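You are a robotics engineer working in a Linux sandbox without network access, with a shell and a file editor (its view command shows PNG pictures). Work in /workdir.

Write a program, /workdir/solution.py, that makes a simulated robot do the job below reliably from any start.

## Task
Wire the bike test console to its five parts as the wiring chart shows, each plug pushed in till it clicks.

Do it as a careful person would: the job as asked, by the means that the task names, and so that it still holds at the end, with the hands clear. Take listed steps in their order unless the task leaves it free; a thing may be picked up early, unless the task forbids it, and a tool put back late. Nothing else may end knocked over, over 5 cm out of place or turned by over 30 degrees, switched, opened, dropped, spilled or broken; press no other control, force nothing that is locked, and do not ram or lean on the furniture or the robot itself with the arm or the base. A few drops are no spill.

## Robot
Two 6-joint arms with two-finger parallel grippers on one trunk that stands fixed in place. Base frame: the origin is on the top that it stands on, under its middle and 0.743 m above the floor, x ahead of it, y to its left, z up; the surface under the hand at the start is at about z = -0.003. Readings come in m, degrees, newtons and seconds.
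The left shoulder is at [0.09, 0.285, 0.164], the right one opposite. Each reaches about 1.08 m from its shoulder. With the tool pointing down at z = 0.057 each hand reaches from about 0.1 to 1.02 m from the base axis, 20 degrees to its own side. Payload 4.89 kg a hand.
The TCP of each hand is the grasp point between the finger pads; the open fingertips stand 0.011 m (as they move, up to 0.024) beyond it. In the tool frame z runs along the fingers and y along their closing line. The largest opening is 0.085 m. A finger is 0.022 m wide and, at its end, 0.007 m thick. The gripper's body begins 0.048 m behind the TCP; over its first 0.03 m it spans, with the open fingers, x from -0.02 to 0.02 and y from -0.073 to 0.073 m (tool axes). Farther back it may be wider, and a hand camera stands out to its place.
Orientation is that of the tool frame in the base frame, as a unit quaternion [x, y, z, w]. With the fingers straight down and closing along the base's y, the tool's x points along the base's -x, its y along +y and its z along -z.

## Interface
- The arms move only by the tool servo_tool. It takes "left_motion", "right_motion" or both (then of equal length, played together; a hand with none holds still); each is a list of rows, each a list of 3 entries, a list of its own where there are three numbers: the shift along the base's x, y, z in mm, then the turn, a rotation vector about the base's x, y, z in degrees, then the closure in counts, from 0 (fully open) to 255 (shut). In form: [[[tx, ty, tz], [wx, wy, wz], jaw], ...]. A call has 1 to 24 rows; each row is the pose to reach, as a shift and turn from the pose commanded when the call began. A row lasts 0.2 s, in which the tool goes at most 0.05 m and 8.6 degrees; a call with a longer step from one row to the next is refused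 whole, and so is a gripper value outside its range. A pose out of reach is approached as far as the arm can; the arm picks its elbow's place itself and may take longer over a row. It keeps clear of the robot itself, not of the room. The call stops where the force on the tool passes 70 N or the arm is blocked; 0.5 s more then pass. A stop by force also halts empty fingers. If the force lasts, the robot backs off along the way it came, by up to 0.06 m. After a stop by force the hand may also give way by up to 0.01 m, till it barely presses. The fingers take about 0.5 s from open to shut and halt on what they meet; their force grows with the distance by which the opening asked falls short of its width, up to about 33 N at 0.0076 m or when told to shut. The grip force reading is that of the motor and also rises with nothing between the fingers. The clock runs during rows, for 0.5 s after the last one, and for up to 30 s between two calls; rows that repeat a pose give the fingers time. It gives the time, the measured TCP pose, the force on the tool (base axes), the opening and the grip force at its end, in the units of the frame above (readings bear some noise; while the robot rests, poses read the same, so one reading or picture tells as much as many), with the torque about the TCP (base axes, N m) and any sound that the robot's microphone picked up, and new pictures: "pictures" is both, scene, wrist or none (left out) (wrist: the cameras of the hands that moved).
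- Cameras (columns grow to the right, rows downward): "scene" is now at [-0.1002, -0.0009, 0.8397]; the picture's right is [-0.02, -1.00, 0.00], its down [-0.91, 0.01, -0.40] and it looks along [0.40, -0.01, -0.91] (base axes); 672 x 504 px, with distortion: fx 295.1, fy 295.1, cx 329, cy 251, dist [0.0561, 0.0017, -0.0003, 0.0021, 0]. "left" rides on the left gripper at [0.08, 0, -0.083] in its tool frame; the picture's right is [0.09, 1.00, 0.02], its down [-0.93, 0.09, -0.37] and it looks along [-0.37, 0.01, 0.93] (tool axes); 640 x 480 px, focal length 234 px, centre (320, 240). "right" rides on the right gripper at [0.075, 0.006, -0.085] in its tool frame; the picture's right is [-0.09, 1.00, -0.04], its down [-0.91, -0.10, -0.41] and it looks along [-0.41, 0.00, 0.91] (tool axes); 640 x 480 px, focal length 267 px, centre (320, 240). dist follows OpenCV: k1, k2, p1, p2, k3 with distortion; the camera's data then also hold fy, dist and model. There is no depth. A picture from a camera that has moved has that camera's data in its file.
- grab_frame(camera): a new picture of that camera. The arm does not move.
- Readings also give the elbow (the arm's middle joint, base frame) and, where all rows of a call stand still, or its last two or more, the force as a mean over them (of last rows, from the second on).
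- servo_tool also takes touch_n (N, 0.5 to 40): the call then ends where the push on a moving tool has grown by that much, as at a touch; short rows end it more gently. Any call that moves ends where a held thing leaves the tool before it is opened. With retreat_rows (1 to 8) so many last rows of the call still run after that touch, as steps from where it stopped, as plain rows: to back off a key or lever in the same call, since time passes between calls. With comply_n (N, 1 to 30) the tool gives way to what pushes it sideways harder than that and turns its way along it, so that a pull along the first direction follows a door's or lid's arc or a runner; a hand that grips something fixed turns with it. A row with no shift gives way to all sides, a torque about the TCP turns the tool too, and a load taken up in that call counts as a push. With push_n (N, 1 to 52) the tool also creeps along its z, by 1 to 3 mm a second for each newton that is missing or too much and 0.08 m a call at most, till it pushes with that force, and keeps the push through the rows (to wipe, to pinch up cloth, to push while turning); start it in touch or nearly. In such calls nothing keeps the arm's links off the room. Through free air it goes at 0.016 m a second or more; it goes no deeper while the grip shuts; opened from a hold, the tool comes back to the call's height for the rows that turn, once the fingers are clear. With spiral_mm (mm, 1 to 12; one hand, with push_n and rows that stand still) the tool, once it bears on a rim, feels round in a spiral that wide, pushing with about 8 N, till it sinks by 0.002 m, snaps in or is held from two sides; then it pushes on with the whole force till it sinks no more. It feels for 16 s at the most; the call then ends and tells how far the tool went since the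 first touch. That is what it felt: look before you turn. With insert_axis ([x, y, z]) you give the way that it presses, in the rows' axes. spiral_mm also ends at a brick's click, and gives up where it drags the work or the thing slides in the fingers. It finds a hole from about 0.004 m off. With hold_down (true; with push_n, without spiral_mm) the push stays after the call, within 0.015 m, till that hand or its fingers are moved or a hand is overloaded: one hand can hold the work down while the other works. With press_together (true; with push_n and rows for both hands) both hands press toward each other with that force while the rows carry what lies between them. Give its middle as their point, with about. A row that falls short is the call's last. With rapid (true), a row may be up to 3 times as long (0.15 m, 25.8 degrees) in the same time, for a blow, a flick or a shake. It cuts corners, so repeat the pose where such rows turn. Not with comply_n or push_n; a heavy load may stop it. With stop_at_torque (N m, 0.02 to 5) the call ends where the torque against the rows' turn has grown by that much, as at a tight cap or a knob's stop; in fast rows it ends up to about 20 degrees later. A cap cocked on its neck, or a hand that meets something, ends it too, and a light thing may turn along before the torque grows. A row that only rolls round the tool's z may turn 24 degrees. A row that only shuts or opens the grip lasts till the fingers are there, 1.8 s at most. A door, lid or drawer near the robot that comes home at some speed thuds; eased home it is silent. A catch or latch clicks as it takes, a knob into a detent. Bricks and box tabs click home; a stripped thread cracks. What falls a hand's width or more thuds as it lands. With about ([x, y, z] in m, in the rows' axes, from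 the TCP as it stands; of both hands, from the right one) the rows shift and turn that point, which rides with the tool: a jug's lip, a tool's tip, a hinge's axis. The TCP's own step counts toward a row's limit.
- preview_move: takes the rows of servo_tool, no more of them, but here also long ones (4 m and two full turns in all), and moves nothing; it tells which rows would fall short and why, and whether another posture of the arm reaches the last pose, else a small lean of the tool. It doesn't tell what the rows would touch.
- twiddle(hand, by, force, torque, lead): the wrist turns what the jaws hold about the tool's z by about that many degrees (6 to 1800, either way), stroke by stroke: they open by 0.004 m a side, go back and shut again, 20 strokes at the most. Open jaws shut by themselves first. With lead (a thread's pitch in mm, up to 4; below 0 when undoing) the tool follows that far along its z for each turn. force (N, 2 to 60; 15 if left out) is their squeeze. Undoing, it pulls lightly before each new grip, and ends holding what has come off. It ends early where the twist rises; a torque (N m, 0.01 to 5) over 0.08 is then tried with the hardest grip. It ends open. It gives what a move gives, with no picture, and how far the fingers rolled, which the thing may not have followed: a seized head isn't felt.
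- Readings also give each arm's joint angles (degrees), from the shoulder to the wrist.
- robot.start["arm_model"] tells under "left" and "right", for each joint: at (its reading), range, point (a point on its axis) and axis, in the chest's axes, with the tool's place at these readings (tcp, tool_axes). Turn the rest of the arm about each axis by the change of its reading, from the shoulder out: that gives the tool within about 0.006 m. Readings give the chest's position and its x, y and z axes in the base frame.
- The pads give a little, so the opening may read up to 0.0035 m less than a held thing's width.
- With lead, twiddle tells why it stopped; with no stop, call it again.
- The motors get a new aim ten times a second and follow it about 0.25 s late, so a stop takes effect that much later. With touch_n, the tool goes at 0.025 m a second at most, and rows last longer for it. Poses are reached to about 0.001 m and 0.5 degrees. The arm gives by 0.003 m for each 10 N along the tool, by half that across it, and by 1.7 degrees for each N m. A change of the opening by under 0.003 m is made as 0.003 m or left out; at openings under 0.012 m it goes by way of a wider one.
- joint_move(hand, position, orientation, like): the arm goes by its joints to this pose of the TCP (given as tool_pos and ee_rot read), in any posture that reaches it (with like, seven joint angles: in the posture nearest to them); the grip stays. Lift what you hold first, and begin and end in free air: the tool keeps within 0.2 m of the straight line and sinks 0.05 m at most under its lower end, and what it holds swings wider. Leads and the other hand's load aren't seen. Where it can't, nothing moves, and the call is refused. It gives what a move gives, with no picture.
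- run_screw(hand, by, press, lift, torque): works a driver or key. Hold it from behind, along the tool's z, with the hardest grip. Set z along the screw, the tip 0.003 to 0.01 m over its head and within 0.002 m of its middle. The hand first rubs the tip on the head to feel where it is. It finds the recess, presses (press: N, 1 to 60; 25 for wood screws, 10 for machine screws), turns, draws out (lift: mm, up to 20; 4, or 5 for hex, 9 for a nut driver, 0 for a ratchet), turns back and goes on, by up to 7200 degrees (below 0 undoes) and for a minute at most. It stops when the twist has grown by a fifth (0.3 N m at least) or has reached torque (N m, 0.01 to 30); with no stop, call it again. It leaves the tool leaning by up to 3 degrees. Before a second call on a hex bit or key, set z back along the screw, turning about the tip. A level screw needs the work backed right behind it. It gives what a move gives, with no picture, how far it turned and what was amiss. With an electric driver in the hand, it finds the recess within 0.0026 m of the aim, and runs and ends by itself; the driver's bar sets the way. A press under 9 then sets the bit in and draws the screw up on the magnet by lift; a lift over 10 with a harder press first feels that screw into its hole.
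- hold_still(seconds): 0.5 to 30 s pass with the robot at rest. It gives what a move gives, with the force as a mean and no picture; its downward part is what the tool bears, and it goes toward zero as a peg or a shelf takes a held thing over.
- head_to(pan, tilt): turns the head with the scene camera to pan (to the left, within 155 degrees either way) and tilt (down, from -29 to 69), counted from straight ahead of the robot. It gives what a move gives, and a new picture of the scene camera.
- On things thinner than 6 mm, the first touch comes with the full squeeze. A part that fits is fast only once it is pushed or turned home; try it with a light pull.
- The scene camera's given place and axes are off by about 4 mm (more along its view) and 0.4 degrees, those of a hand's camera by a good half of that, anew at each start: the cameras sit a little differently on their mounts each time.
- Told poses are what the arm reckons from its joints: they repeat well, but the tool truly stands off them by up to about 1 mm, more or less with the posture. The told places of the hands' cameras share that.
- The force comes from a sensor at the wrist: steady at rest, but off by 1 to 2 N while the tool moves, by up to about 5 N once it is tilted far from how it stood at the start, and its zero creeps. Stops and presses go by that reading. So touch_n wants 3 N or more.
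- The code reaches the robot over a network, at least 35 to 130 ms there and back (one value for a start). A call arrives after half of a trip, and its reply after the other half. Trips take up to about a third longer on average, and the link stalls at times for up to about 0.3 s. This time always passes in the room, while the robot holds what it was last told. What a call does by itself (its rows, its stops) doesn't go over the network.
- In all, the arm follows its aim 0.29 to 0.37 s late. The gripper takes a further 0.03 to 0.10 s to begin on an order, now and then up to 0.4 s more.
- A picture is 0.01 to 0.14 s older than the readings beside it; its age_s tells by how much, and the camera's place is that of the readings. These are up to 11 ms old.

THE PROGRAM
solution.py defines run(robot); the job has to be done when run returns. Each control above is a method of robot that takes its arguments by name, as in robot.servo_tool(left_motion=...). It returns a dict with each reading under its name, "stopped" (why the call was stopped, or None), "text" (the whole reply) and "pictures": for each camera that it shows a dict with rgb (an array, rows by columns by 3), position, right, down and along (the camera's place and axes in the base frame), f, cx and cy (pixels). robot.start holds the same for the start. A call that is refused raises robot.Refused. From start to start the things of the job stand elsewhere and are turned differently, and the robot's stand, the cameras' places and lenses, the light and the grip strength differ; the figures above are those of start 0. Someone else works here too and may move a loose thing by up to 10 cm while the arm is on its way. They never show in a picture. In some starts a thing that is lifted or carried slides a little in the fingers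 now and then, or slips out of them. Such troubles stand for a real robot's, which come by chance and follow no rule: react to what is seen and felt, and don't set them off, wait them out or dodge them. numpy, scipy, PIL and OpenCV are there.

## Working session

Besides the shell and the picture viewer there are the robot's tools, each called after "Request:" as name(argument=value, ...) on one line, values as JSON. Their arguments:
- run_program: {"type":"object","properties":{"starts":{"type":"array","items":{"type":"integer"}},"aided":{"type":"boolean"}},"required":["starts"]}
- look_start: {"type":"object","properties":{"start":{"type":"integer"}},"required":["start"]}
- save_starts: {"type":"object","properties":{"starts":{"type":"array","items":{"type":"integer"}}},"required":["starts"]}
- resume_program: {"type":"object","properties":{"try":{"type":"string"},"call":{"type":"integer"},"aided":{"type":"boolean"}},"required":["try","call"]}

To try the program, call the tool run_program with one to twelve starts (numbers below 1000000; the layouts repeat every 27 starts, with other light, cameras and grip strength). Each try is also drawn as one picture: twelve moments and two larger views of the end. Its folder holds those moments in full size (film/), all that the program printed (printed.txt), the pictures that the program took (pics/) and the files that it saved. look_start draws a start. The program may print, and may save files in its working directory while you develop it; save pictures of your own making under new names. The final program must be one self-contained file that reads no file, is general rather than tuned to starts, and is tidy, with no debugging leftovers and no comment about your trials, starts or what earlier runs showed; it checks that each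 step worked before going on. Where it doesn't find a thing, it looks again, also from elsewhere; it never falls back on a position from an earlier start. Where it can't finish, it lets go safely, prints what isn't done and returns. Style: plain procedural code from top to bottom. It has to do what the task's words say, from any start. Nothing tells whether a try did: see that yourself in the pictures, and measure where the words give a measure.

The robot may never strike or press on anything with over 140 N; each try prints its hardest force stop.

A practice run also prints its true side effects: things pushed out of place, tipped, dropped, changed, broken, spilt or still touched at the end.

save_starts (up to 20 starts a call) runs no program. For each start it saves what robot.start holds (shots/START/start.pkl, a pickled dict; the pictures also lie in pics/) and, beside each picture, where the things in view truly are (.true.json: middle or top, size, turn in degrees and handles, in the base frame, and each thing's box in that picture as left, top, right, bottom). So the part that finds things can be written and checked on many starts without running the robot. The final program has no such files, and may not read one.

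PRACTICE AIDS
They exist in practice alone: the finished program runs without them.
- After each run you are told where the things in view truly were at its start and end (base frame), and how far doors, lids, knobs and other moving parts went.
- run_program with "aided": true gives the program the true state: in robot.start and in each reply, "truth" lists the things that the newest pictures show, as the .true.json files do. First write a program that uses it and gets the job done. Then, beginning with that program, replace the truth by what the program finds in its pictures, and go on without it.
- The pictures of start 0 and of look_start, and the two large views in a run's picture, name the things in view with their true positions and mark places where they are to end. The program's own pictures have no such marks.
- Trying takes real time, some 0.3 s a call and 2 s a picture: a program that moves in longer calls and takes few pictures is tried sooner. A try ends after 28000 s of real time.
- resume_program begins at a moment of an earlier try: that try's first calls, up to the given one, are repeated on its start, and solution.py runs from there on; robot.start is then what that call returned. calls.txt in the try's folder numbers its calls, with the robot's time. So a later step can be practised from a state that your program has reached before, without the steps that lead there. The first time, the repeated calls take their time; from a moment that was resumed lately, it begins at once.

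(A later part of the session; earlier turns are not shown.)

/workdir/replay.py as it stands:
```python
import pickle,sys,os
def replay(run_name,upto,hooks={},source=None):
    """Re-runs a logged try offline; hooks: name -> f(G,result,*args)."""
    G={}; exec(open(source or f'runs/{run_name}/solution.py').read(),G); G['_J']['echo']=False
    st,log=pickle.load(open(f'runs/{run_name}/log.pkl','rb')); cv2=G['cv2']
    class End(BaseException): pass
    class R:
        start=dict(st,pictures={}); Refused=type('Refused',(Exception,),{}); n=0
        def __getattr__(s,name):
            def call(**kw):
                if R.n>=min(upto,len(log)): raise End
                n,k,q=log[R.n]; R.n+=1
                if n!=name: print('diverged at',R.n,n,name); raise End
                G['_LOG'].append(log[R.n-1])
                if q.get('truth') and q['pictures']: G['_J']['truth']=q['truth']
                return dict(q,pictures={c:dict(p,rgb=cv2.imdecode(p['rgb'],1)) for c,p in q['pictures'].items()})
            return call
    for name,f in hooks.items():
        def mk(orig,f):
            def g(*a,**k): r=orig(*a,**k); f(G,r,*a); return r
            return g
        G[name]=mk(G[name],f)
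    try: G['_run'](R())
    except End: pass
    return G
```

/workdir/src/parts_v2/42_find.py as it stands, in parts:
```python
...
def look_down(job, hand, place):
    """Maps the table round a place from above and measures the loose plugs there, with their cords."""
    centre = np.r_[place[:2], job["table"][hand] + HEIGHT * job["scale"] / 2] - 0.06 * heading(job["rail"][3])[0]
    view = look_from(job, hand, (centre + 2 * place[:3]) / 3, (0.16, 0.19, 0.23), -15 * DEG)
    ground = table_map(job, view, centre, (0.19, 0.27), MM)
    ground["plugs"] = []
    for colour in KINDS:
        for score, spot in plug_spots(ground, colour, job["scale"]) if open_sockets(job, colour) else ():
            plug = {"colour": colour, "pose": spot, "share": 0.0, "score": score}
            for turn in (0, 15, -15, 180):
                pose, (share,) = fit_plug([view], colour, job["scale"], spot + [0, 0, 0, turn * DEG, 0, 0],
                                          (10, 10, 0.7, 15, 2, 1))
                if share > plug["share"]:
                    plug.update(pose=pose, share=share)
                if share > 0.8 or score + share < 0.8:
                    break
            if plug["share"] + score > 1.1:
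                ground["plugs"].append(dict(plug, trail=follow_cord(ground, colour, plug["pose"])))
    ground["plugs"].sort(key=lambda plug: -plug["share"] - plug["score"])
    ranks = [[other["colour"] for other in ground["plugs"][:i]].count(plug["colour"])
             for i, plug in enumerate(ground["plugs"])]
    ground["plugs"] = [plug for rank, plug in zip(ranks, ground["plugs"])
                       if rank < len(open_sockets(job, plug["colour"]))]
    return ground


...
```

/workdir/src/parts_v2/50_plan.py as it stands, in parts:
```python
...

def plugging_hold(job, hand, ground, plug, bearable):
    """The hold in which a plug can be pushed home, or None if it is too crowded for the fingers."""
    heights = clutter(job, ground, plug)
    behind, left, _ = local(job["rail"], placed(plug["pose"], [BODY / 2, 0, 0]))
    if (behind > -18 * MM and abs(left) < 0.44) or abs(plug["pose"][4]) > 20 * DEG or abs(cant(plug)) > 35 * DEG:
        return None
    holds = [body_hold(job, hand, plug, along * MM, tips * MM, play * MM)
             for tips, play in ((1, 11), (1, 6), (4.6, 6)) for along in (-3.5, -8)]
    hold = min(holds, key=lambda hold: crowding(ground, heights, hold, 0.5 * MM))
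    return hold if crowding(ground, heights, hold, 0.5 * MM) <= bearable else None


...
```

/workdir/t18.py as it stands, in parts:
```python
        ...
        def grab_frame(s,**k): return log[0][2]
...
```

```bash
cd /workdir && cat > t30.py <<'E'
from replay import *
import numpy as np,sys,glob,io,contextlib
def ph(G,r,job,hand,ground,plug,*a):
    trail=plug['trail'][:30,:3]; res=[]
    if len(trail)>1:
        line=trail[:-1,None]+np.linspace(0,1,5)[:,None]*np.diff(trail,axis=0)[:,None]
        for c in {job['colours'][s] for s in job['seated']}-{plug['colour']}:
            u=np.flatnonzero(G['on_map'](ground,ground['cover'][c],line).max(1)>.6)
            if len(u): res.append(f"{c[0]}{2-len(G['open_sockets'](job,c))}@{u[0]+1}")
    st['p']=(res,len(trail),len(G['open_sockets'](job,plug['colour'])))
def dl(G,r,job,hand,step,*a):
    n0=G['_J']['n0']; stops=sum(bool(q.get('stopped')) for _,_,q in G['_LOG'][n0:])
    if st.get('p') and (st['p'][0] or stops): out.append(f"{run[2:3]}_{run[9:]} {n0} {step.get('colour','redo')[0]}{step['socket']}{'D'*bool(step['draw'])} {st['p']} {r} {stops or ''}")
    st['p']=None
out=[]
for d in sorted(glob.glob('runs/01[45]*'))[int(sys.argv[1])::2]:
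    run=d[5:]; st={}
    with contextlib.redirect_stdout(io.StringIO()): replay(run,2000,{'plugging_hold':ph,'deliver':dl})
print('\n'.join(out))
E
(OMP_NUM_THREADS=1 python3 t30.py 0 > view/o0.txt 2>&1 &  OMP_NUM_THREADS=1 python3 t30.py 1 > view/o1.txt 2>&1; wait); cat view/o0.txt view/o1.txt | tr -d "'" | sort
```

```text
4_0 256 w9 ([y2@6], 30, 1) True 
4_10 105 w4 ([y1@5], 30, 2) True 
4_10 165 w9 ([y2@7], 30, 1) True 
4_10 262 g8D ([b2@16], 30, 2) True 
4_10 357 g3 ([y2@16], 30, 1) True 
4_2 124 w4 ([y1@12], 30, 1) True 
4_2 205 g8D ([r2@6], 30, 2) False 1
4_2 270 g3 ([y1@11], 30, 1) True 
4_2 428 b1 ([r2@8], 30, 1) True 
4_2 94 w9 ([y1@2], 30, 2) True 
4_3 197 w9 ([y1@10], 30, 2) True 
4_3 228 w4 ([y1@18], 30, 1) True 
4_5 124 w9 ([y1@21], 30, 1) True 
4_8 91 w9 ([y1@3], 30, 1) True 
5_28 274 g8D ([b2@15], 30, 2) True 
5_28 395 r5 ([], 30, 2) True 1
5_28 62 w9 ([y1@16], 30, 2) True 
5_33 531 w4 ([y2@8], 30, 1) True 
5_34 153 w9 ([g1@5], 30, 2) True 
5_34 269 y2 ([g1@6], 29, 2) True 
5_34 356 g3 ([y2@21], 30, 1) True 
5_34 509 b6D ([y2@5], 30, 2) False 2
5_34 558 b6D ([y2@7], 30, 2) True 
5_34 633 b1 ([y2@11], 30, 1) True 
5_36 227 w4 ([y1@20, g1@12], 30, 1) True 
5_36 295 y7 ([g1@10], 30, 1) True 
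5_36 325 g3 ([y2@4], 30, 1) True 
5_36 388 b6D ([g2@3], 30, 2) False 6
5_36 446 b6D ([g2@5], 30, 2) False 6
5_38 115 w9 ([y1@8], 30, 2) True 
5_38 245 w4 ([g2@21, y1@20], 30, 1) True 
5_38 289 y7 ([g2@3], 30, 1) True 
5_38 375 b1 ([r2@15], 30, 1) True 
5_39 153 w4 ([y1@19], 30, 2) True 
5_39 352 g8D ([b2@19, r2@3], 30, 2) False 2
5_39 394 g8D ([b2@15], 30, 2) True 
5_40 187 w4 ([y1@3], 30, 1) True 
5_40 305 b1 ([y2@3], 30, 1) True 
5_40 353 g8D ([b2@12, r2@13], 30, 2) True 
5_40 411 g3 ([y2@10], 30, 1) False 5
5_40 457 g3 ([y2@12], 30, 1) True 
5_57 216 w9 ([y1@12, g1@15], 30, 2) True 
5_57 392 y7 ([w2@7], 30, 1) True 
5_57 433 b6D ([], 30, 2) False 2
5_57 497 b6D ([], 30, 2) False 2
5_62 411 b1 ([r2@8], 30, 1) True 
5_62 91 w9 ([y1@4], 30, 1) True 
```

```bash
cd /workdir && grep -n "" runs/015_start36/calls.txt | sed -n '1,2p' | cut -c1-120; grep -nE "638\.|637\.|639\." runs/015_start36/calls.txt | cut -c1-140 | head -3
cat > solution.py <<'E'
import numpy as np
def run(robot):
    def go(d,jaw,w=(0,0,0),t=5):
        n=max(2,int(np.linalg.norm(d)/5)+1,int(np.linalg.norm(w)/7)+1)
        r=robot.servo_tool(left_motion=[[list(np.array(d)*(i+1)/n),list(np.array(w)*(i+1)/n),jaw] for i in range(n)],pictures="wrist",touch_n=t)
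        print(d,r['left_tool_pos'],r['left_contact_force'],bool(r['stopped']))
    robot.grab_frame(camera="left")
    go([8,-30,-40],183)
    go([0,0,-1],60)
    go([0,0,60],60)
    go([0,0,60],60)
E
```

```text
1:1 3.1 s servo_tool
2:2 5.8 s servo_tool
397:397 638.0 s servo_tool
```

Request:
resume_program(try="015_start36", call=397)

```text
start 36: the program ran to its end; ended at 645 s after 5 calls; force stops 0; side effects: ct green lead is still touched; picture: runs/016_start36/film.png
truly, at the start (base frame, m): red lead middle [0.269, 0.442, 0.0]; red plug middle [0.348, 0.438, 0.003], turned -110.0 degrees; red plug middle [0.378, 0.361, 0.004], turned -161.0 degrees; blue lead middle [0.255, 0.081, -0.001]; blue plug middle [0.402, 0.001, 0.003], turned -112.0 degrees; blue plug middle [0.282, 0.034, 0.003], turned -116.0 degrees; yellow lead middle [0.222, -0.112, 0.0]; yellow plug middle [0.314, -0.184, 0.003], turned -138.0 degrees; yellow plug middle [0.277, -0.216, 0.003], turned -142.0 degrees; green lead middle [0.315, 0.255, -0.001]; green plug middle [0.438, 0.17, 0.003], turned -124.0 degrees; green plug middle [0.359, 0.198, 0.003], turned -119.0 degrees; white lead middle [0.246, -0.097, 0.0]; white plug middle [0.36, -0.103, 0.003], turned -105.0 degrees; white plug middle [0.348, -0.149, 0.003], turned -104.0 degrees; wiring chart middle [0.649, 0.032, 0.19], turned -102.0 degrees
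truly, at the end (base frame, m): red lead middle [0.413, 0.281, 0.033]; red plug middle [0.464, 0.145, 0.036], turned -103.0 degrees; red plug middle [0.519, 0.39, 0.036], turned -103.0 degrees; blue lead middle [0.284, 0.101, -0.001]; blue plug middle [0.399, 0.003, 0.003], turned -128.0 degrees; blue plug middle [0.327, 0.056, 0.003], turned -116.0 degrees; yellow lead middle [0.318, -0.003, 0.012]; yellow plug middle [0.445, 0.068, 0.036], turned -102.0 degrees; yellow plug middle [0.404, -0.118, 0.036], turned -103.0 degrees; green lead middle [0.331, -0.024, 0.051]; green plug middle [0.437, 0.029, 0.037], turned -104.0 degrees; green plug middle [0.383, -0.205, 0.037], turned -105.0 degrees; white lead middle [0.305, -0.135, 0.013]; white plug middle [0.427, -0.01, 0.037], turned -102.0 degrees; white plug middle [0.361, -0.297, 0.037], turned -104.0 degrees; wiring chart middle [0.649, 0.032, 0.19], turned -102.0 degrees
[8, -30, -40] [0.3136, 0.0654, 0.0249] [1.4, -2.4, 2.5] True
[0, 0, -1] [0.3148, 0.0634, 0.0256] [2.1, -5.8, 0.6] True
[0, 0, 60] [0.3135, 0.0638, 0.0637] [3.0, -6.7, -1.0] True
[0, 0, 60] [0.3149, 0.0631, 0.0742] [3.9, -7.2, -1.7] True
```

```bash
cd /workdir && ./build.sh && wc -l parts/*.py && cat parts/10_geom.py parts/20_cam.py && ls runs/016_start36/pics
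```

```text
1424 main.py
  232 parts/10_geom.py
  114 parts/20_cam.py
  158 parts/30_rig.py
   76 parts/40_map.py
   85 parts/41_fit.py
   87 parts/42_find.py
  205 parts/50_plan.py
  289 parts/60_act.py
  178 parts/70_run.py
 1424 total
"""Wires the bike test console to its five parts.

The head camera finds the rail, reads the chart and spots the plugs. The hand cameras measure sockets and plugs.
Each plug is then taken by its sides, carried to its socket and pushed in till it clicks.
"""
import re

import cv2
import numpy as np
from scipy import ndimage
from scipy.optimize import least_squares
from scipy.spatial.transform import Rotation

MM = 0.001
DEG = np.pi / 180
UP = np.array([0.0, 0.0, 1.0])
HANDS = ("left", "right")
SIDE = {"left": 1, "right": -1}

# The gripper
FINGERS_DOWN = np.diag([-1.0, 1.0, -1.0])
PAD_HALF, PAD_THICK, OPEN_TIP, SHUT_TIP = 11 * MM, 7.5 * MM, 10.7 * MM, 24 * MM
BACKING_THICK, BACKING_FROM, WIDE = 14 * MM, 6 * MM, 85 * MM
GAPS, COUNTS = np.array([0, 11.2, 18.4, 28.5, 35.2, 52.5, 85]) * MM, [255, 220, 200, 170, 150, 100, 0]

# The leads
KINDS = {"red": "jack", "blue": "jack", "yellow": "jack", "green": "block", "white": "barrel"}
HUES = {"red": (28, 32, 0.9), "yellow": (82, 29, 0.85), "green": (155, 42, 0.55), "blue": (240, 42, 0.55)}
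BODY, HEIGHT, CORD = 28.6 * MM, 13.5 * MM, 0.36
LYING, HANGING = 4.5 * MM, 30 * MM
SHAPES = {"jack": {"width": 13.5 * MM, "nose": 14.4 * MM}, "barrel": {"width": 13.5 * MM, "nose": 9.9 * MM},
          "block": {"width": 16.5 * MM, "nose": 13.4 * MM}}

# The rig: sockets 0 to 4 are the console's ports in the order of the chart's rows, 5 to 9 those of their parts
SOCKET_KINDS = ["jack", "jack", "jack", "block", "barrel"] * 2
SOCKET_PLACES = np.array([0.083, 0.0415, 0, -0.0415, -0.083, 0.33, 0.21, -0.19, -0.28, -0.375])
PORT_PITCH, SOCKET_HEIGHT = 42 * MM, 41.2 * MM
PROUD = 2 * MM
CLICK = "snap|click"

# Moves with a lead in the hand are slow and end at a light tug; those down to the table are slower still
GENTLY = {"pace": 5 * MM, "touch_n": 5}
SOFTLY = {"pace": 2 * MM, "touch_n": 4}


# ---------------------------------------------------------------- geometry

def heading(yaw):
    """The level unit vectors ahead and to the left for a yaw."""
    return np.array([np.cos(yaw), np.sin(yaw), 0.0]), np.array([-np.sin(yaw), np.cos(yaw), 0.0])


def attitude(yaw, pitch=0.0, roll=0.0):
    """The axes (ahead, left, up) of a body that is turned, rolled and pitched nose up."""
    return Rotation.from_euler("ZXY", [yaw, roll, -pitch]).as_matrix()


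def wrap(angle):
    return (angle + np.pi) % (2 * np.pi) - np.pi


def placed(pose, points):
    """Points of a body in the base frame. A pose is [x, y, z, yaw, pitch, roll]; a hand's pitch is called lean."""
    return pose[:3] + np.asarray(points) @ attitude(*pose[3:]).T


def local(pose, points):
    return (np.asarray(points) - pose[:3]) @ attitude(*pose[3:])


def nudged(pose, ahead=0.0, left=0.0, up=0.0):
    return np.r_[pose[:3] + attitude(pose[3]) @ [ahead, left, up], pose[3:]]


def tool_axes(pose):
    return attitude(*pose[3:]) @ FINGERS_DOWN


def distance(first, second):
    return np.linalg.norm(first[:2] - second[:2])


# ---------------------------------------------------------------- arms

def measured(job, hand, near_yaw=0.0):
    axes = Rotation.from_quat(job["reply"][hand + "_ee_rot"]).as_matrix()
    yaw, roll, pitch = Rotation.from_matrix(axes @ FINGERS_DOWN).as_euler("ZXY")
    return np.r_[job["reply"][hand + "_tool_pos"], near_yaw + wrap(yaw - near_yaw), -pitch, roll]


def force(job, hand):
    return np.array(job["reply"][hand + "_contact_force"])


def finger_gap(job, hand):
    return job["reply"][hand + "_finger_gap"]


def heard(job, sound):
    return bool(re.search(f"heard:.*({sound})", job["reply"]["text"]))


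def path_through(start, poses, pace, turn=7.5 * DEG):
    path = []
    for pose in poses:
        change = pose - start
        count = int(np.ceil(max(0.5, np.linalg.norm(change[:3]) / pace, np.linalg.norm(change[3:]) / turn)))
        path += [start + change * (i + 1) / count for i in range(count)]
        start = pose
    return path


def motion(job, hand, path):
    start = job["aim"][hand]
    jaw = int(round(np.interp(job["gap"][hand], GAPS, COUNTS)))
    turns = [Rotation.from_matrix(tool_axes(pose) @ tool_axes(start).T).as_rotvec(degrees=True) for pose in path]
    return {hand + "_motion": [[((pose[:3] - start[:3]) / MM).tolist(), turn.tolist(), jaw]
                               for pose, turn in zip(path, turns)]}


def arm_joints(job, hand, path):
    """Where the elbow and the three wrist joints stand as a hand goes along a path from where it is."""
    model = job["robot"].start["arm_model"][hand]
    angles, places = (np.array(job["reply"][hand + "_joint angles"]) - model["at"]) * DEG, []
    for pose in np.repeat(path, 3, axis=0):
        turn, shift, points, axes = np.eye(3), np.array(job["robot"].start["chest position"]), [], []
        turns = Rotation.from_rotvec(angles[:, None] * model["axis"]).as_matrix()
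        for joint_turn, point, axis in zip(turns, model["point"], model["axis"]):
            points.append(turn @ point + shift)
            axes.append(turn @ axis)
            turn = turn @ joint_turn
            shift = points[-1] - turn @ point
        tcp = turn @ model["tcp"] + shift
        askew = Rotation.from_matrix(tool_axes(pose) @ model["tool_axes"] @ turn.T).as_rotvec()
        change = np.linalg.lstsq(np.c_[np.cross(axes, tcp - points), axes].T, np.r_[pose[:3] - tcp, askew], 0.01)[0]
        angles += np.clip(change, -0.5, 0.5)
        places.append(points[3:])
    return np.array(places[2::3])


def arm_room(job, hand, path):
    """For each pose of a path, how much room the arm has to the side walls, the chart, the rig and the table."""
    if not job["walls"]:
        return np.ones(len(path))
    behind, left, height = np.moveaxis(local(job["rail"], arm_joints(job, hand, path)), -1, 0)
    walls = np.minimum(job["walls"][0] - left, job["walls"][1] + left) - [0.05, 0.06, 0.06, 0.1]
    chart = np.max([0.01 + 0.4 * height - behind, np.abs(left) - 0.35, height - 0.48], 0)
    rig = np.maximum(-0.045 - behind, height - 0.23) + [0, 0, 0, 1]
    return np.min([walls, chart, rig, 0.2 - behind, height - 0.08], (0, 2))


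def move(job, hand, poses, pace=45 * MM, look=False, pressing=False, **options):
    """Moves a hand through poses, pace being the way for each row. Tells whether it got there."""
    path = path_through(job["aim"][hand], poses, pace)
    room = arm_room(job, hand, [job["aim"][hand]] + path)
    free = np.argmin(np.r_[room[1:] > min(-0.01, room[0] - 0.002), False])
    whole, path = free == len(path), path[:free] or [job["aim"][hand]]
    path += path[-1:] * look
    while path:
        part, path = path[:24], path[24:]
        pictures = "wrist" if look and not path else "none"
        job["reply"] = job["robot"].servo_tool(**motion(job, hand, part), pictures=pictures, **options)
        job["popped"] |= heard(job, "pop")
        now = measured(job, hand, part[-1][3])
        off = np.linalg.norm(now[:3] - part[-1][:3]) + 0.04 * np.linalg.norm(now[3:] - part[-1][3:])
        failed = job["reply"]["stopped"] or (off > 8 * MM and not pressing)
        job["aim"][hand] = now if failed or (off > 2 * MM and pictures == "wrist" and not pressing) else part[-1]
        if failed:
            return False
    return whole


def set_gap(job, hand, gap):
    job["gap"][hand] = gap
    move(job, hand, [job["aim"][hand]], pressing=True)


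def in_reach(job, hand, poses):
    path = poses[:1] + path_through(poses[0], poses[1:], 0.08, 60 * DEG)
    if arm_room(job, hand, path_through(job["aim"][hand], poses[:1], 0.15, 40 * DEG) + path)[-len(path):].min() < 0:
        return False
    return not job["robot"].preview_move(**motion(job, hand, path[:24])).get(hand + " hand would fall short")


def hand_points(gap):
    """Points all over a hand (ahead, left, up): pads, links, body, the box before it and the camera behind it."""
    half = gap / 2 / MM
    boxes = [(-11, 11, half + 8, -23, 15), (-17, 17, half + 30, 17, 48), (-20, 20, 70, 48, 100),
             (-37, 37, 30, 100, 250), (33, 57, 20, 85, 125), (-100, -40, 35, 82, 125)]
    grids = [np.meshgrid(np.linspace(back, front, 4), np.linspace(-side, side, 7), np.linspace(low, high, 5))
             for back, front, side, low, high in boxes]
    return np.vstack([np.stack(grid, -1).reshape(-1, 3) for grid in grids]) * MM


def clear_of_rig(job, poses, gap, margin=3 * MM):
    """Whether a hand at these poses keeps off the rail, what stands on it, the seated plugs and the chart."""
    points = hand_points(gap)
    behind, left, height = local(job["rail"], np.vstack([placed(pose, points) for pose in poses])).T
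    blocks = [(-0.011, 0, 0.45, 0.016), (0, 0, 0.11, 0.072), (0.085, 0, 0.3, 0.2), (0.14, 0, 0.3, 0.45)]
    blocks += [(0.015 + 0.009 * i, 0, 0.1, 0.105 + 0.011 * i) for i in range(6)]
    blocks += [(0, place, 0.038, 0.072) for place in job["places"][5:]]
    blocks += [(0.02, place, 0.018, 0.175) for place in job["places"][5:7]]
    blocks += [(0.008, place, 0.04, 0.127) for place in job["places"][7:]]
    blocks += [(-0.045, job["places"][socket], 0.008, 0.049) for socket in job["seated"]]
    return not any(((behind > front - margin) & (np.abs(left - middle) < half + margin) & (height < top + margin)).any()
                   for front, middle, half, top in blocks)


def at_least(pose, z):
    return np.r_[pose[:2], max(pose[2], z), pose[3:]]


def fly(job, hand, pose, look=False):
    """Takes an empty hand to a pose, over whatever stands between."""
    start = job["aim"][hand]
    for height in (0, 0.12, 0.17, 0.23):
        way = [at_least(end, job["rail"][2] + height) for end in (start, pose)]
        if clear_of_rig(job, path_through(way[0], way[1:], 15 * MM), max(job["gap"][hand], finger_gap(job, hand)), 0.01):
            break
    return move(job, hand, way + [pose], look=look)


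def park(job, hand):
    """Takes a hand up, out of the head camera's view and the other arm's way."""
    rest = np.array([0.3, 0.18 * SIDE[hand], 0.62, 0, 0, 0])
    for ahead, height in ((0.36, 0.25), (0.42, 0.35), (0.3, 0.2)):
        start = job["aim"][hand]
        across = [np.array([ahead, 0.08 * SIDE[hand], max(height, start[2]), 0, 0, 0])] * int(start[1] * SIDE[hand] < 0)
        if np.allclose(start, rest) or move(job, hand, [at_least(start, height - 0.05), *across, rest]):
            return


# ---------------------------------------------------------------- cameras

def make_view(picture):
    axes = np.array([picture["right"], picture["down"], picture["along"]], float).T
    return {"rgb": np.asarray(picture["rgb"], np.float32), "position": np.array(picture["position"], float),
            "axes": Rotation.from_matrix(axes).as_matrix(),
            "focal": np.array([picture["f"], picture.get("fy", picture["f"])], float),
            "centre": np.array([picture["cx"], picture["cy"]], float) - 0.5,
            "dist": np.array(picture.get("dist", np.zeros(5)), float)}


def project(view, points):
    """Pixels at which a view shows points."""
    seen = (np.asarray(points) - view["position"]) @ view["axes"]
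    depth = np.maximum(seen[..., 2], 1e-3)
    x, y = np.clip(seen[..., 0] / depth, -2, 2), np.clip(seen[..., 1] / depth, -2, 2)
    if view["dist"].any():
        k1, k2, p1, p2, k3 = view["dist"]
        r2 = np.minimum(x * x + y * y, 3.0)
        bulge = 1 + r2 * (k1 + r2 * (k2 + r2 * k3))
        x, y = (x * bulge + 2 * p1 * x * y + p2 * (r2 + 2 * x * x),
                y * bulge + 2 * p2 * x * y + p1 * (r2 + 2 * y * y))
    return np.stack([x, y], -1) * view["focal"] + view["centre"]


def in_view(view, pixels, margin=2):
    height, width = view["rgb"].shape[:2]
    return ((pixels > margin) & (pixels < np.array([width, height]) - 1 - margin)).all(-1)


def sample(image, pixels):
    """An image's values at a grid of pixels."""
    pixels = pixels.astype(np.float32)
    return cv2.remap(image, pixels[..., 0], pixels[..., 1], cv2.INTER_LINEAR, borderMode=cv2.BORDER_REPLICATE)


def pad_outline(gap):
    """Points on the dark edges of both open pads in the tool frame, with each edge's direction and outward side."""
    rows = []
    for side in (1, -1):
        inner, back = side * gap / 2, side * (gap / 2 + 1.3 * MM)
        rows += [[-PAD_HALF, inner, OPEN_TIP - z, 0, 0, 1, -1, 0, 0] for z in np.linspace(4, 28, 12) * MM]
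        rows += [[PAD_HALF, back, OPEN_TIP - z, 0, 0, 1, 1, 0, 0] for z in np.linspace(4, 34, 12) * MM]
        rows += [[x, inner, OPEN_TIP, 1, 0, 0, 0, 0, 1] for x in np.linspace(-8, 8, 12) * MM]
    return np.split(np.array(rows), 3, axis=1)


def shifted(view, error):
    return dict(view, position=view["position"] + error[:3],
                axes=Rotation.from_rotvec(error[3:]).as_matrix() @ view["axes"])


def edge_normals(view, points, tangents, outward):
    pixels = project(view, points)
    normals = (project(view, points + 1e-4 * tangents) - pixels)[:, ::-1] * [1, -1]
    normals /= np.linalg.norm(normals, axis=1, keepdims=True) + 1e-12
    away = project(view, points + 1e-4 * outward) - pixels
    return pixels, normals * np.sign((normals * away).sum(1, keepdims=True))


def mount_error(view, gap):
    """How far a hand camera sits off its told place, from a view of its own open pads (all in the tool frame).

    Also returns the share of the pads' outline that fits."""
    bright = view["rgb"].max(2)
    level = np.log(cv2.GaussianBlur(bright, (0, 0), 0.7) + 5)
    points, tangents, outward = pad_outline(gap)
    _, normals = edge_normals(view, points, tangents, outward)
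    shifts = np.stack(np.meshgrid(*[np.arange(-9, 9.1, 0.75) * MM] * 3), -1).reshape(-1, 1, 3)
    pixels = project(view, points - shifts)
    steps = sample(level, pixels + 1.2 * normals) - sample(level, pixels - 1.2 * normals)
    error = np.r_[shifts[np.tanh(steps / 0.4).mean(1).argmax(), 0], 0, 0, 0]
    offsets = np.arange(-2.5, 2.6, 0.25)
    for _ in range(2):
        pixels, normals = edge_normals(shifted(view, error), points, tangents, outward)
        rise = np.diff(sample(bright, pixels[:, None] + offsets[:, None] * normals[:, None]), axis=1)
        rise = np.clip(rise - 0.3 * rise.max(1, keepdims=True), 0, None) + 1e-9
        edge = pixels + normals * (rise @ (offsets[1:] - 0.125) / rise.sum(1))[:, None]

        def misfit(guess):
            across = ((project(shifted(view, guess), points) - edge) * normals).sum(1)
            return np.r_[across / 0.3, guess[:3] / (3 * MM), guess[3:] / (0.15 * DEG)]

        error = least_squares(misfit, error, loss="cauchy", x_scale=MM).x
    return error, np.mean(np.abs(misfit(error)[:-6]) < 2)


def seen_from(view, origin, axes):
    """A view, told in another frame."""
    return dict(view, position=(view["position"] - origin) @ axes, axes=axes.T @ view["axes"])


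def hand_view(job, hand):
    """What a hand's camera sees now, with the error of its mount taken out."""
    if hand not in (job["reply"].get("pictures") or {}):
        job["reply"] = dict(job["reply"], pictures=job["robot"].grab_frame(camera=hand)["pictures"])
    view = make_view(job["reply"]["pictures"][hand])
    view["table"] = np.median(view["rgb"][:140:4, 120:-120:4], (0, 1))
    return shifted(view, (job["mount"][hand].reshape(2, 3) @ tool_axes(measured(job, hand)).T).ravel())


def calibrate(job, hand):
    """Finds how a hand's camera sits on its mount, with the table as the pads' backdrop."""
    job["gap"][hand], fits = WIDE, []
    for left, yaw in ((0.1, 0), (0.0, 60), (-0.05, -60)):
        fly(job, hand, on_rail(job, -0.17, left * SIDE[hand], 0.085, yaw * DEG), look=True)
        pose = measured(job, hand)
        fits.append(mount_error(seen_from(hand_view(job, hand), pose[:3], tool_axes(pose)), finger_gap(job, hand)))
        if fits[-1][1] > 0.7:
            break
    job["mount"][hand], share = max(fits, key=lambda fit: fit[1])
    return share > 0.45


445_left.json
445_left.png
446_left.json
446_left.png
447_left.json
447_left.png
448_left.json
448_left.png
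449_left.json
449_left.png
```

```bash
cd /workdir && cat parts/50_plan.py
```

```text
# ---------------------------------------------------------------- planning holds and ways

def clutter(job, ground, plug):
    """For each cell of a map, how high the things there stand, leaving out one plug."""
    points, heights = ground["points"], np.zeros(ground["seen"].shape)
    along, aside, _ = np.moveaxis(local(plug["pose"][:4], points), -1, 0)
    half = plug_size(job, plug["colour"], "width") / 2
    body = (along > -20 * MM) & (along < 24 * MM) & (np.abs(aside) < 3 * MM)
    outline = np.zeros(ground["view"]["rgb"].shape[:2], np.uint8)
    for solid in plug_solids(KINDS[plug["colour"]], job["scale"]):
        corners = project(ground["view"], placed(plug["pose"], solid))
        cv2.fillConvexPoly(outline, cv2.convexHull(np.rint(corners).astype(np.int32)), 1)
    itself = sample(cv2.dilate(outline, np.ones((5, 5))), project(ground["view"], points)) > 0
    itself |= (along > -16 * MM) & (along < 32 * MM) & (np.abs(aside) < half + 1.5 * MM)
    for colour, cover in ground["cover"].items():
        level = np.full(heights.shape, LYING)
        for socket in job["seated"]:
            if job["colours"][socket] == colour:
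                level[np.linalg.norm(points - on_rail(job, 0, job["places"][socket], 0)[:3], axis=2) < 0.19] = HANGING
        on_top = (cover > 0.5) & body & ((along < 12 * MM) | (colour != "white"))
        if colour != plug["colour"] and on_top.sum() > 12:
            level[np.hypot(along, aside) < 0.05], heights[on_top] = HANGING, HEIGHT
        heights = np.maximum(heights, level * ndimage.binary_opening((cover > 0.5) & ~itself, np.ones((2, 2))))
    for other in ground["plugs"]:
        if other is not plug:
            along, aside, _ = np.moveaxis(local(other["pose"], points), -1, 0)
            width, nose = plug_size(job, other["colour"], "width"), plug_size(job, other["colour"], "nose")
            slim = 6 * MM if KINDS[other["colour"]] == "block" else 3 * MM
            heights[(along > -24 * MM) & (along < BODY / 2 + nose) &
                    (np.abs(aside) < np.where(np.abs(along) < BODY / 2, width / 2, slim))] = HEIGHT
    return heights


def without_cord(ground, heights, plug, steps):
    """The heights, leaving out so many steps of a plug's own cord."""
    line = np.zeros(heights.shape, np.uint8)
    cells = np.rint((plug["trail"][:steps, :3] - ground["corner"]) @ ground["axes"]).astype(np.int32)
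    cv2.polylines(line, [cells], False, 1, 11)
    return heights * ((line == 0) | (ground["cover"][plug["colour"]] < 0.3))


def crowding(ground, heights, hold, margin):
    """How much stands in the way of a hold's open fingers. Cords give way, so they count far less than plugs."""
    high = heights > hold["tips"]
    along, aside, _ = np.abs(local(hold["at"], ground["points"][high])).T
    solid = heights[high] == HEIGHT
    thick = np.where(solid & (HEIGHT > hold["tips"] + BACKING_FROM), BACKING_THICK, PAD_THICK)
    room = np.maximum(along - PAD_HALF - 0.15 * hold["width"], aside - hold["gap"] / 2 - thick)
    return np.where(solid, 30, 1)[room < margin].sum()


def body_hold(job, hand, plug, along=-3.5 * MM, tips=MM, play=6 * MM):
    """A hold of a plug by its sides: where, how wide it is there, the opening and the fingertips' height."""
    width = plug_size(job, plug["colour"], "width")
    at = placed(plug["pose"], [along, 0, 0])
    raised = at[2] - job["table"][hand] - HEIGHT * job["scale"] / 2
    return {"at": np.r_[at, plug["pose"][3], 0, 0], "width": width, "tips": max(tips, raised - 6 * MM), "step": 0,
            "gap": width + play + 4 * MM * abs(np.sin(2 * plug["pose"][5])), "raised": max(raised, 0), "roll": 0.0}


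def cant(plug):
    """How far a plug with a flat nose lies rolled off its face; round noses go in any way up."""
    return plug["pose"][5] * (KINDS[plug["colour"]] == "block")


def plugging_hold(job, hand, ground, plug, bearable):
    """The hold in which a plug can be pushed home, or None if it is too crowded for the fingers."""
    heights = clutter(job, ground, plug)
    behind, left, _ = local(job["rail"], placed(plug["pose"], [BODY / 2, 0, 0]))
    if (behind > -18 * MM and abs(left) < 0.44) or abs(plug["pose"][4]) > 20 * DEG or abs(cant(plug)) > 35 * DEG:
        return None
    holds = [body_hold(job, hand, plug, along * MM, tips * MM, play * MM)
             for tips, play in ((1, 11), (1, 6), (4.6, 6)) for along in (-3.5, -8)]
    hold = min(holds, key=lambda hold: crowding(ground, heights, hold, 0.5 * MM))
    return hold if crowding(ground, heights, hold, 0.5 * MM) <= bearable else None


def shifting_holds(job, hand, ground, plug, heights):
    """Holds on a plug or on its cord, each with a cost that grows as the room for the fingers shrinks."""
    holds = [dict(body_hold(job, hand, plug, along * MM, tips * MM), cost=(0.6 * abs(along) + tips) * MM)
             for along in (0, -6, 6, -12, 12, -17, 17) for tips in (1, 5.5)]
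    trail, bare = plug["trail"], without_cord(ground, heights, plug, None)
    for i in range(4, min(len(trail) - 2, 40)):
        chord = trail[i - 2] - trail[i + 2]
        bend = max(0, abs(chord[3]) - 30 * DEG)
        at = np.r_[np.mean(trail[i - 2:i + 3], 0)[:3], np.arctan2(chord[1], chord[0]), 0, 0]
        holds.append({"at": at, "width": 3.5 * MM, "gap": 14 * MM, "tips": 0.5 * MM, "step": i, "raised": 0,
                      "cost": (12 + i) * MM + 0.1 * abs(cant(plug)) + 3 * holds[0]["raised"] + 0.05 * bend ** 2})
    for hold in holds:
        hold["cost"] += 0.005 * crowding(ground, bare if hold["step"] else heights, hold, 1.5 * MM) ** 0.7
    return holds


def place_costs(job, ground, taken, points, colour):
    """How ill places on a map suit a plug: for want of room, near the rail or the robot, or at its cord's end."""
    room = on_map(ground, ndimage.distance_transform_edt(ground["seen"] & ~taken) * ground["step"], points)
    cost = (10 * np.clip(0.034 - room, 0, None) + 8 * np.clip(local(job["rail"], points)[:, 0] + 0.07, 0, None)
            + 3 * np.clip(0.22 - points[:, 0], 0, None))
    for socket in job["seated"]:
        if job["colours"][socket] == colour:
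            away = np.linalg.norm(points - on_rail(job, -0.04, job["places"][socket], 0)[:3], axis=1)
            cost += 3 * np.clip(away - CORD + 0.04, 0, None)
    return cost


def shifts(job, hand, ground, plug, least, goal):
    """Ways to lay a plug free, some way off and toward a goal if one is given: (cost, hold, where the hold ends).

    Held at or near its body the plug swings round a point of its cord; held farther back it is drawn along it."""
    heights, pose, trail = clutter(job, ground, plug), np.r_[plug["pose"][:4], 0, 0], plug["trail"]
    others = without_cord(ground, heights, plug, 30)
    near_high = ndimage.distance_transform_edt(others < HANGING) * ground["step"]
    grid = ground["points"][::6, ::6].reshape(-1, 3)
    points = np.vstack([trail[:, :3], grid[np.linalg.norm(grid - pose[:3], axis=1) < 0.13]])
    way = np.linalg.norm((points - pose[:3])[:, :2], axis=1)
    costs = place_costs(job, ground, others > 0, points, plug["colour"]) + 0.7 * way + 5 * np.clip(least - way, 0, None)
    if goal is not None:
        costs += 1.5 * np.linalg.norm(points - goal, axis=1)
    pivot = trail[:25][-1, :3]
    spokes, spoke = (points - pivot) @ [1, 1j, 0], (pose[:3] - pivot) @ [1, 1j, 0]
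    swings = np.clip(np.angle(spokes / spoke), -45 * DEG, 45 * DEG)
    steps, found = np.arange(len(points)), []
    for hold in shifting_holds(job, hand, ground, plug, heights):
        if hold["step"] < 8:
            arms = (hold["at"][:3] - pose[:3]) @ [1, 1j, 0] * np.exp(1j * swings)
            ends = np.c_[points + np.c_[arms.real, arms.imag, 0 * way], hold["at"][3] + swings]
            cost = costs + 0.5 * np.clip(abs(spoke) - np.abs(spokes), 0, None)
        else:
            pulls = (steps * 5 * MM + 0.03)[:, None] * heading(hold["at"][3])[0]
            ends = np.c_[hold["at"][:3] - pulls, hold["at"][3] + 0 * way]
            cost = costs + (steps >= min(len(trail), 16)) + 3 * np.clip(0.2 - ends[:, 0], 0, None)
        for start, end, width in ((hold["at"][:3], ends[:, :3], 12 * MM), (pose[:3], points, 7 * MM)):
            passing = on_map(ground, near_high, start + np.linspace(0.1, 1, 12)[:, None, None] * (end - start))
            cost = cost + 12 * np.clip(min(width, on_map(ground, near_high, [start])[0]) - passing.min(0), 0, None)
        for _ in range(3):
            best = cost.argmin()
            found.append((cost[best] + hold["cost"], hold, np.r_[ends[best], 0, 0]))
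            cost[np.linalg.norm(points - points[best], axis=1) < 0.025] += 1
    return sorted(found, key=lambda shift: shift[0])


def grip_pose(job, hand, hold, lean, roll=0.0, turn=0.0):
    """The hand's pose for a hold; its lowest corner is as high over the table as the hold asks."""
    yaw = job["rail"][3] + wrap(hold["at"][3] + turn - job["rail"][3])
    ahead, left, up = attitude(yaw, lean, roll).T
    low = SHUT_TIP * up[2] + PAD_HALF * abs(ahead[2]) + (hold["gap"] / 2 + PAD_THICK) * abs(left[2])
    rise = job["table"][hand] + hold["tips"] + low - hold["at"][2]
    return np.r_[hold["at"][:3] + up * rise / up[2], yaw, lean, roll]


def plugging_grip(job, hand, plug, hold, lean):
    """The hand's pose for a hold on a plug, at a lean to it. The fingers square up a small cant as they shut."""
    roll = cant(plug) - np.clip(cant(plug), -15 * DEG, 15 * DEG)
    return grip_pose(job, hand, hold, lean + plug["pose"][4], roll + hold["roll"])


def pose_with(point, place, yaw, lean, roll=0.0):
    """The pose that brings a point of the hand to a place."""
    return np.r_[place - attitude(yaw, lean, roll) @ point, yaw, lean, roll]


def carrying_way(job, hand, start, end):
    """A low way for a held plug from above one pose to above another, clear of the rig and in reach, or None."""
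    for height in (0.088, 0.14):
        ends = [at_least(pose, job["table"][hand] + height) for pose in (start, end)]
        for lane in (0, 0.07, 0.1, 0.14):
            backs = [pose - np.r_[heading(job["rail"][3])[0], 0, 0, 0] * max(0, local(job["rail"], pose[:3])[0] + lane)
                     for pose in ends]
            way = [ends[0], *backs, ends[1]] if lane else ends
            if clear_of_rig(job, path_through(way[0], way[1:], 15 * MM), 20 * MM):
                if in_reach(job, hand, way):
                    return way
                break
    return None


def plugging_way(job, hand, start, end, step):
    """The way to a socket. To draw a lead out from among the others, it goes past the rail's end first."""
    if not step["draw"]:
        return carrying_way(job, hand, start, end)
    side = np.sign(job["places"][step["socket"]])
    for behind, left, yaw in ((-0.13, 0.48, 50), (-0.08, 0.46, 40), (-0.13, 0.43, 50), (-0.08, 0.41, 30)):
        far = on_rail(job, behind, left * side, 0.088, yaw * side * DEG, start[4])
        out = carrying_way(job, hand, start, far)
        back = out and carrying_way(job, hand, far, end)
        if back:
            return out + back
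    return None


def plugging_plan(job, hand, plug, hold, step):
    """The lean and roll at the socket with which a hand can both take a plug and push it home, or None."""
    rolls = (0,) if KINDS[plug["colour"]] == "block" else (0, 25, -25)
    for roll in np.array(rolls) * DEG:
        for lean in np.array([8, 15, 3]) * DEG:
            grip = plugging_grip(job, hand, plug, hold, lean)
            front = local(grip, placed(plug["pose"], [BODY * job["scale"] / 2, 0, 0]))
            home = pose_with(front, job["sockets"][hand][step["socket"]], job["rail"][3], lean, roll)
            before = nudged(home, ahead=-32 * MM)
            if (clear_of_rig(job, [grip, home], hold["gap"]) and in_reach(job, hand, [nudged(grip, up=0.05), grip])
                    and in_reach(job, hand, [before, home]) and plugging_way(job, hand, grip, before, step)):
                return {"lean": lean, "roll": roll}
    return None
```

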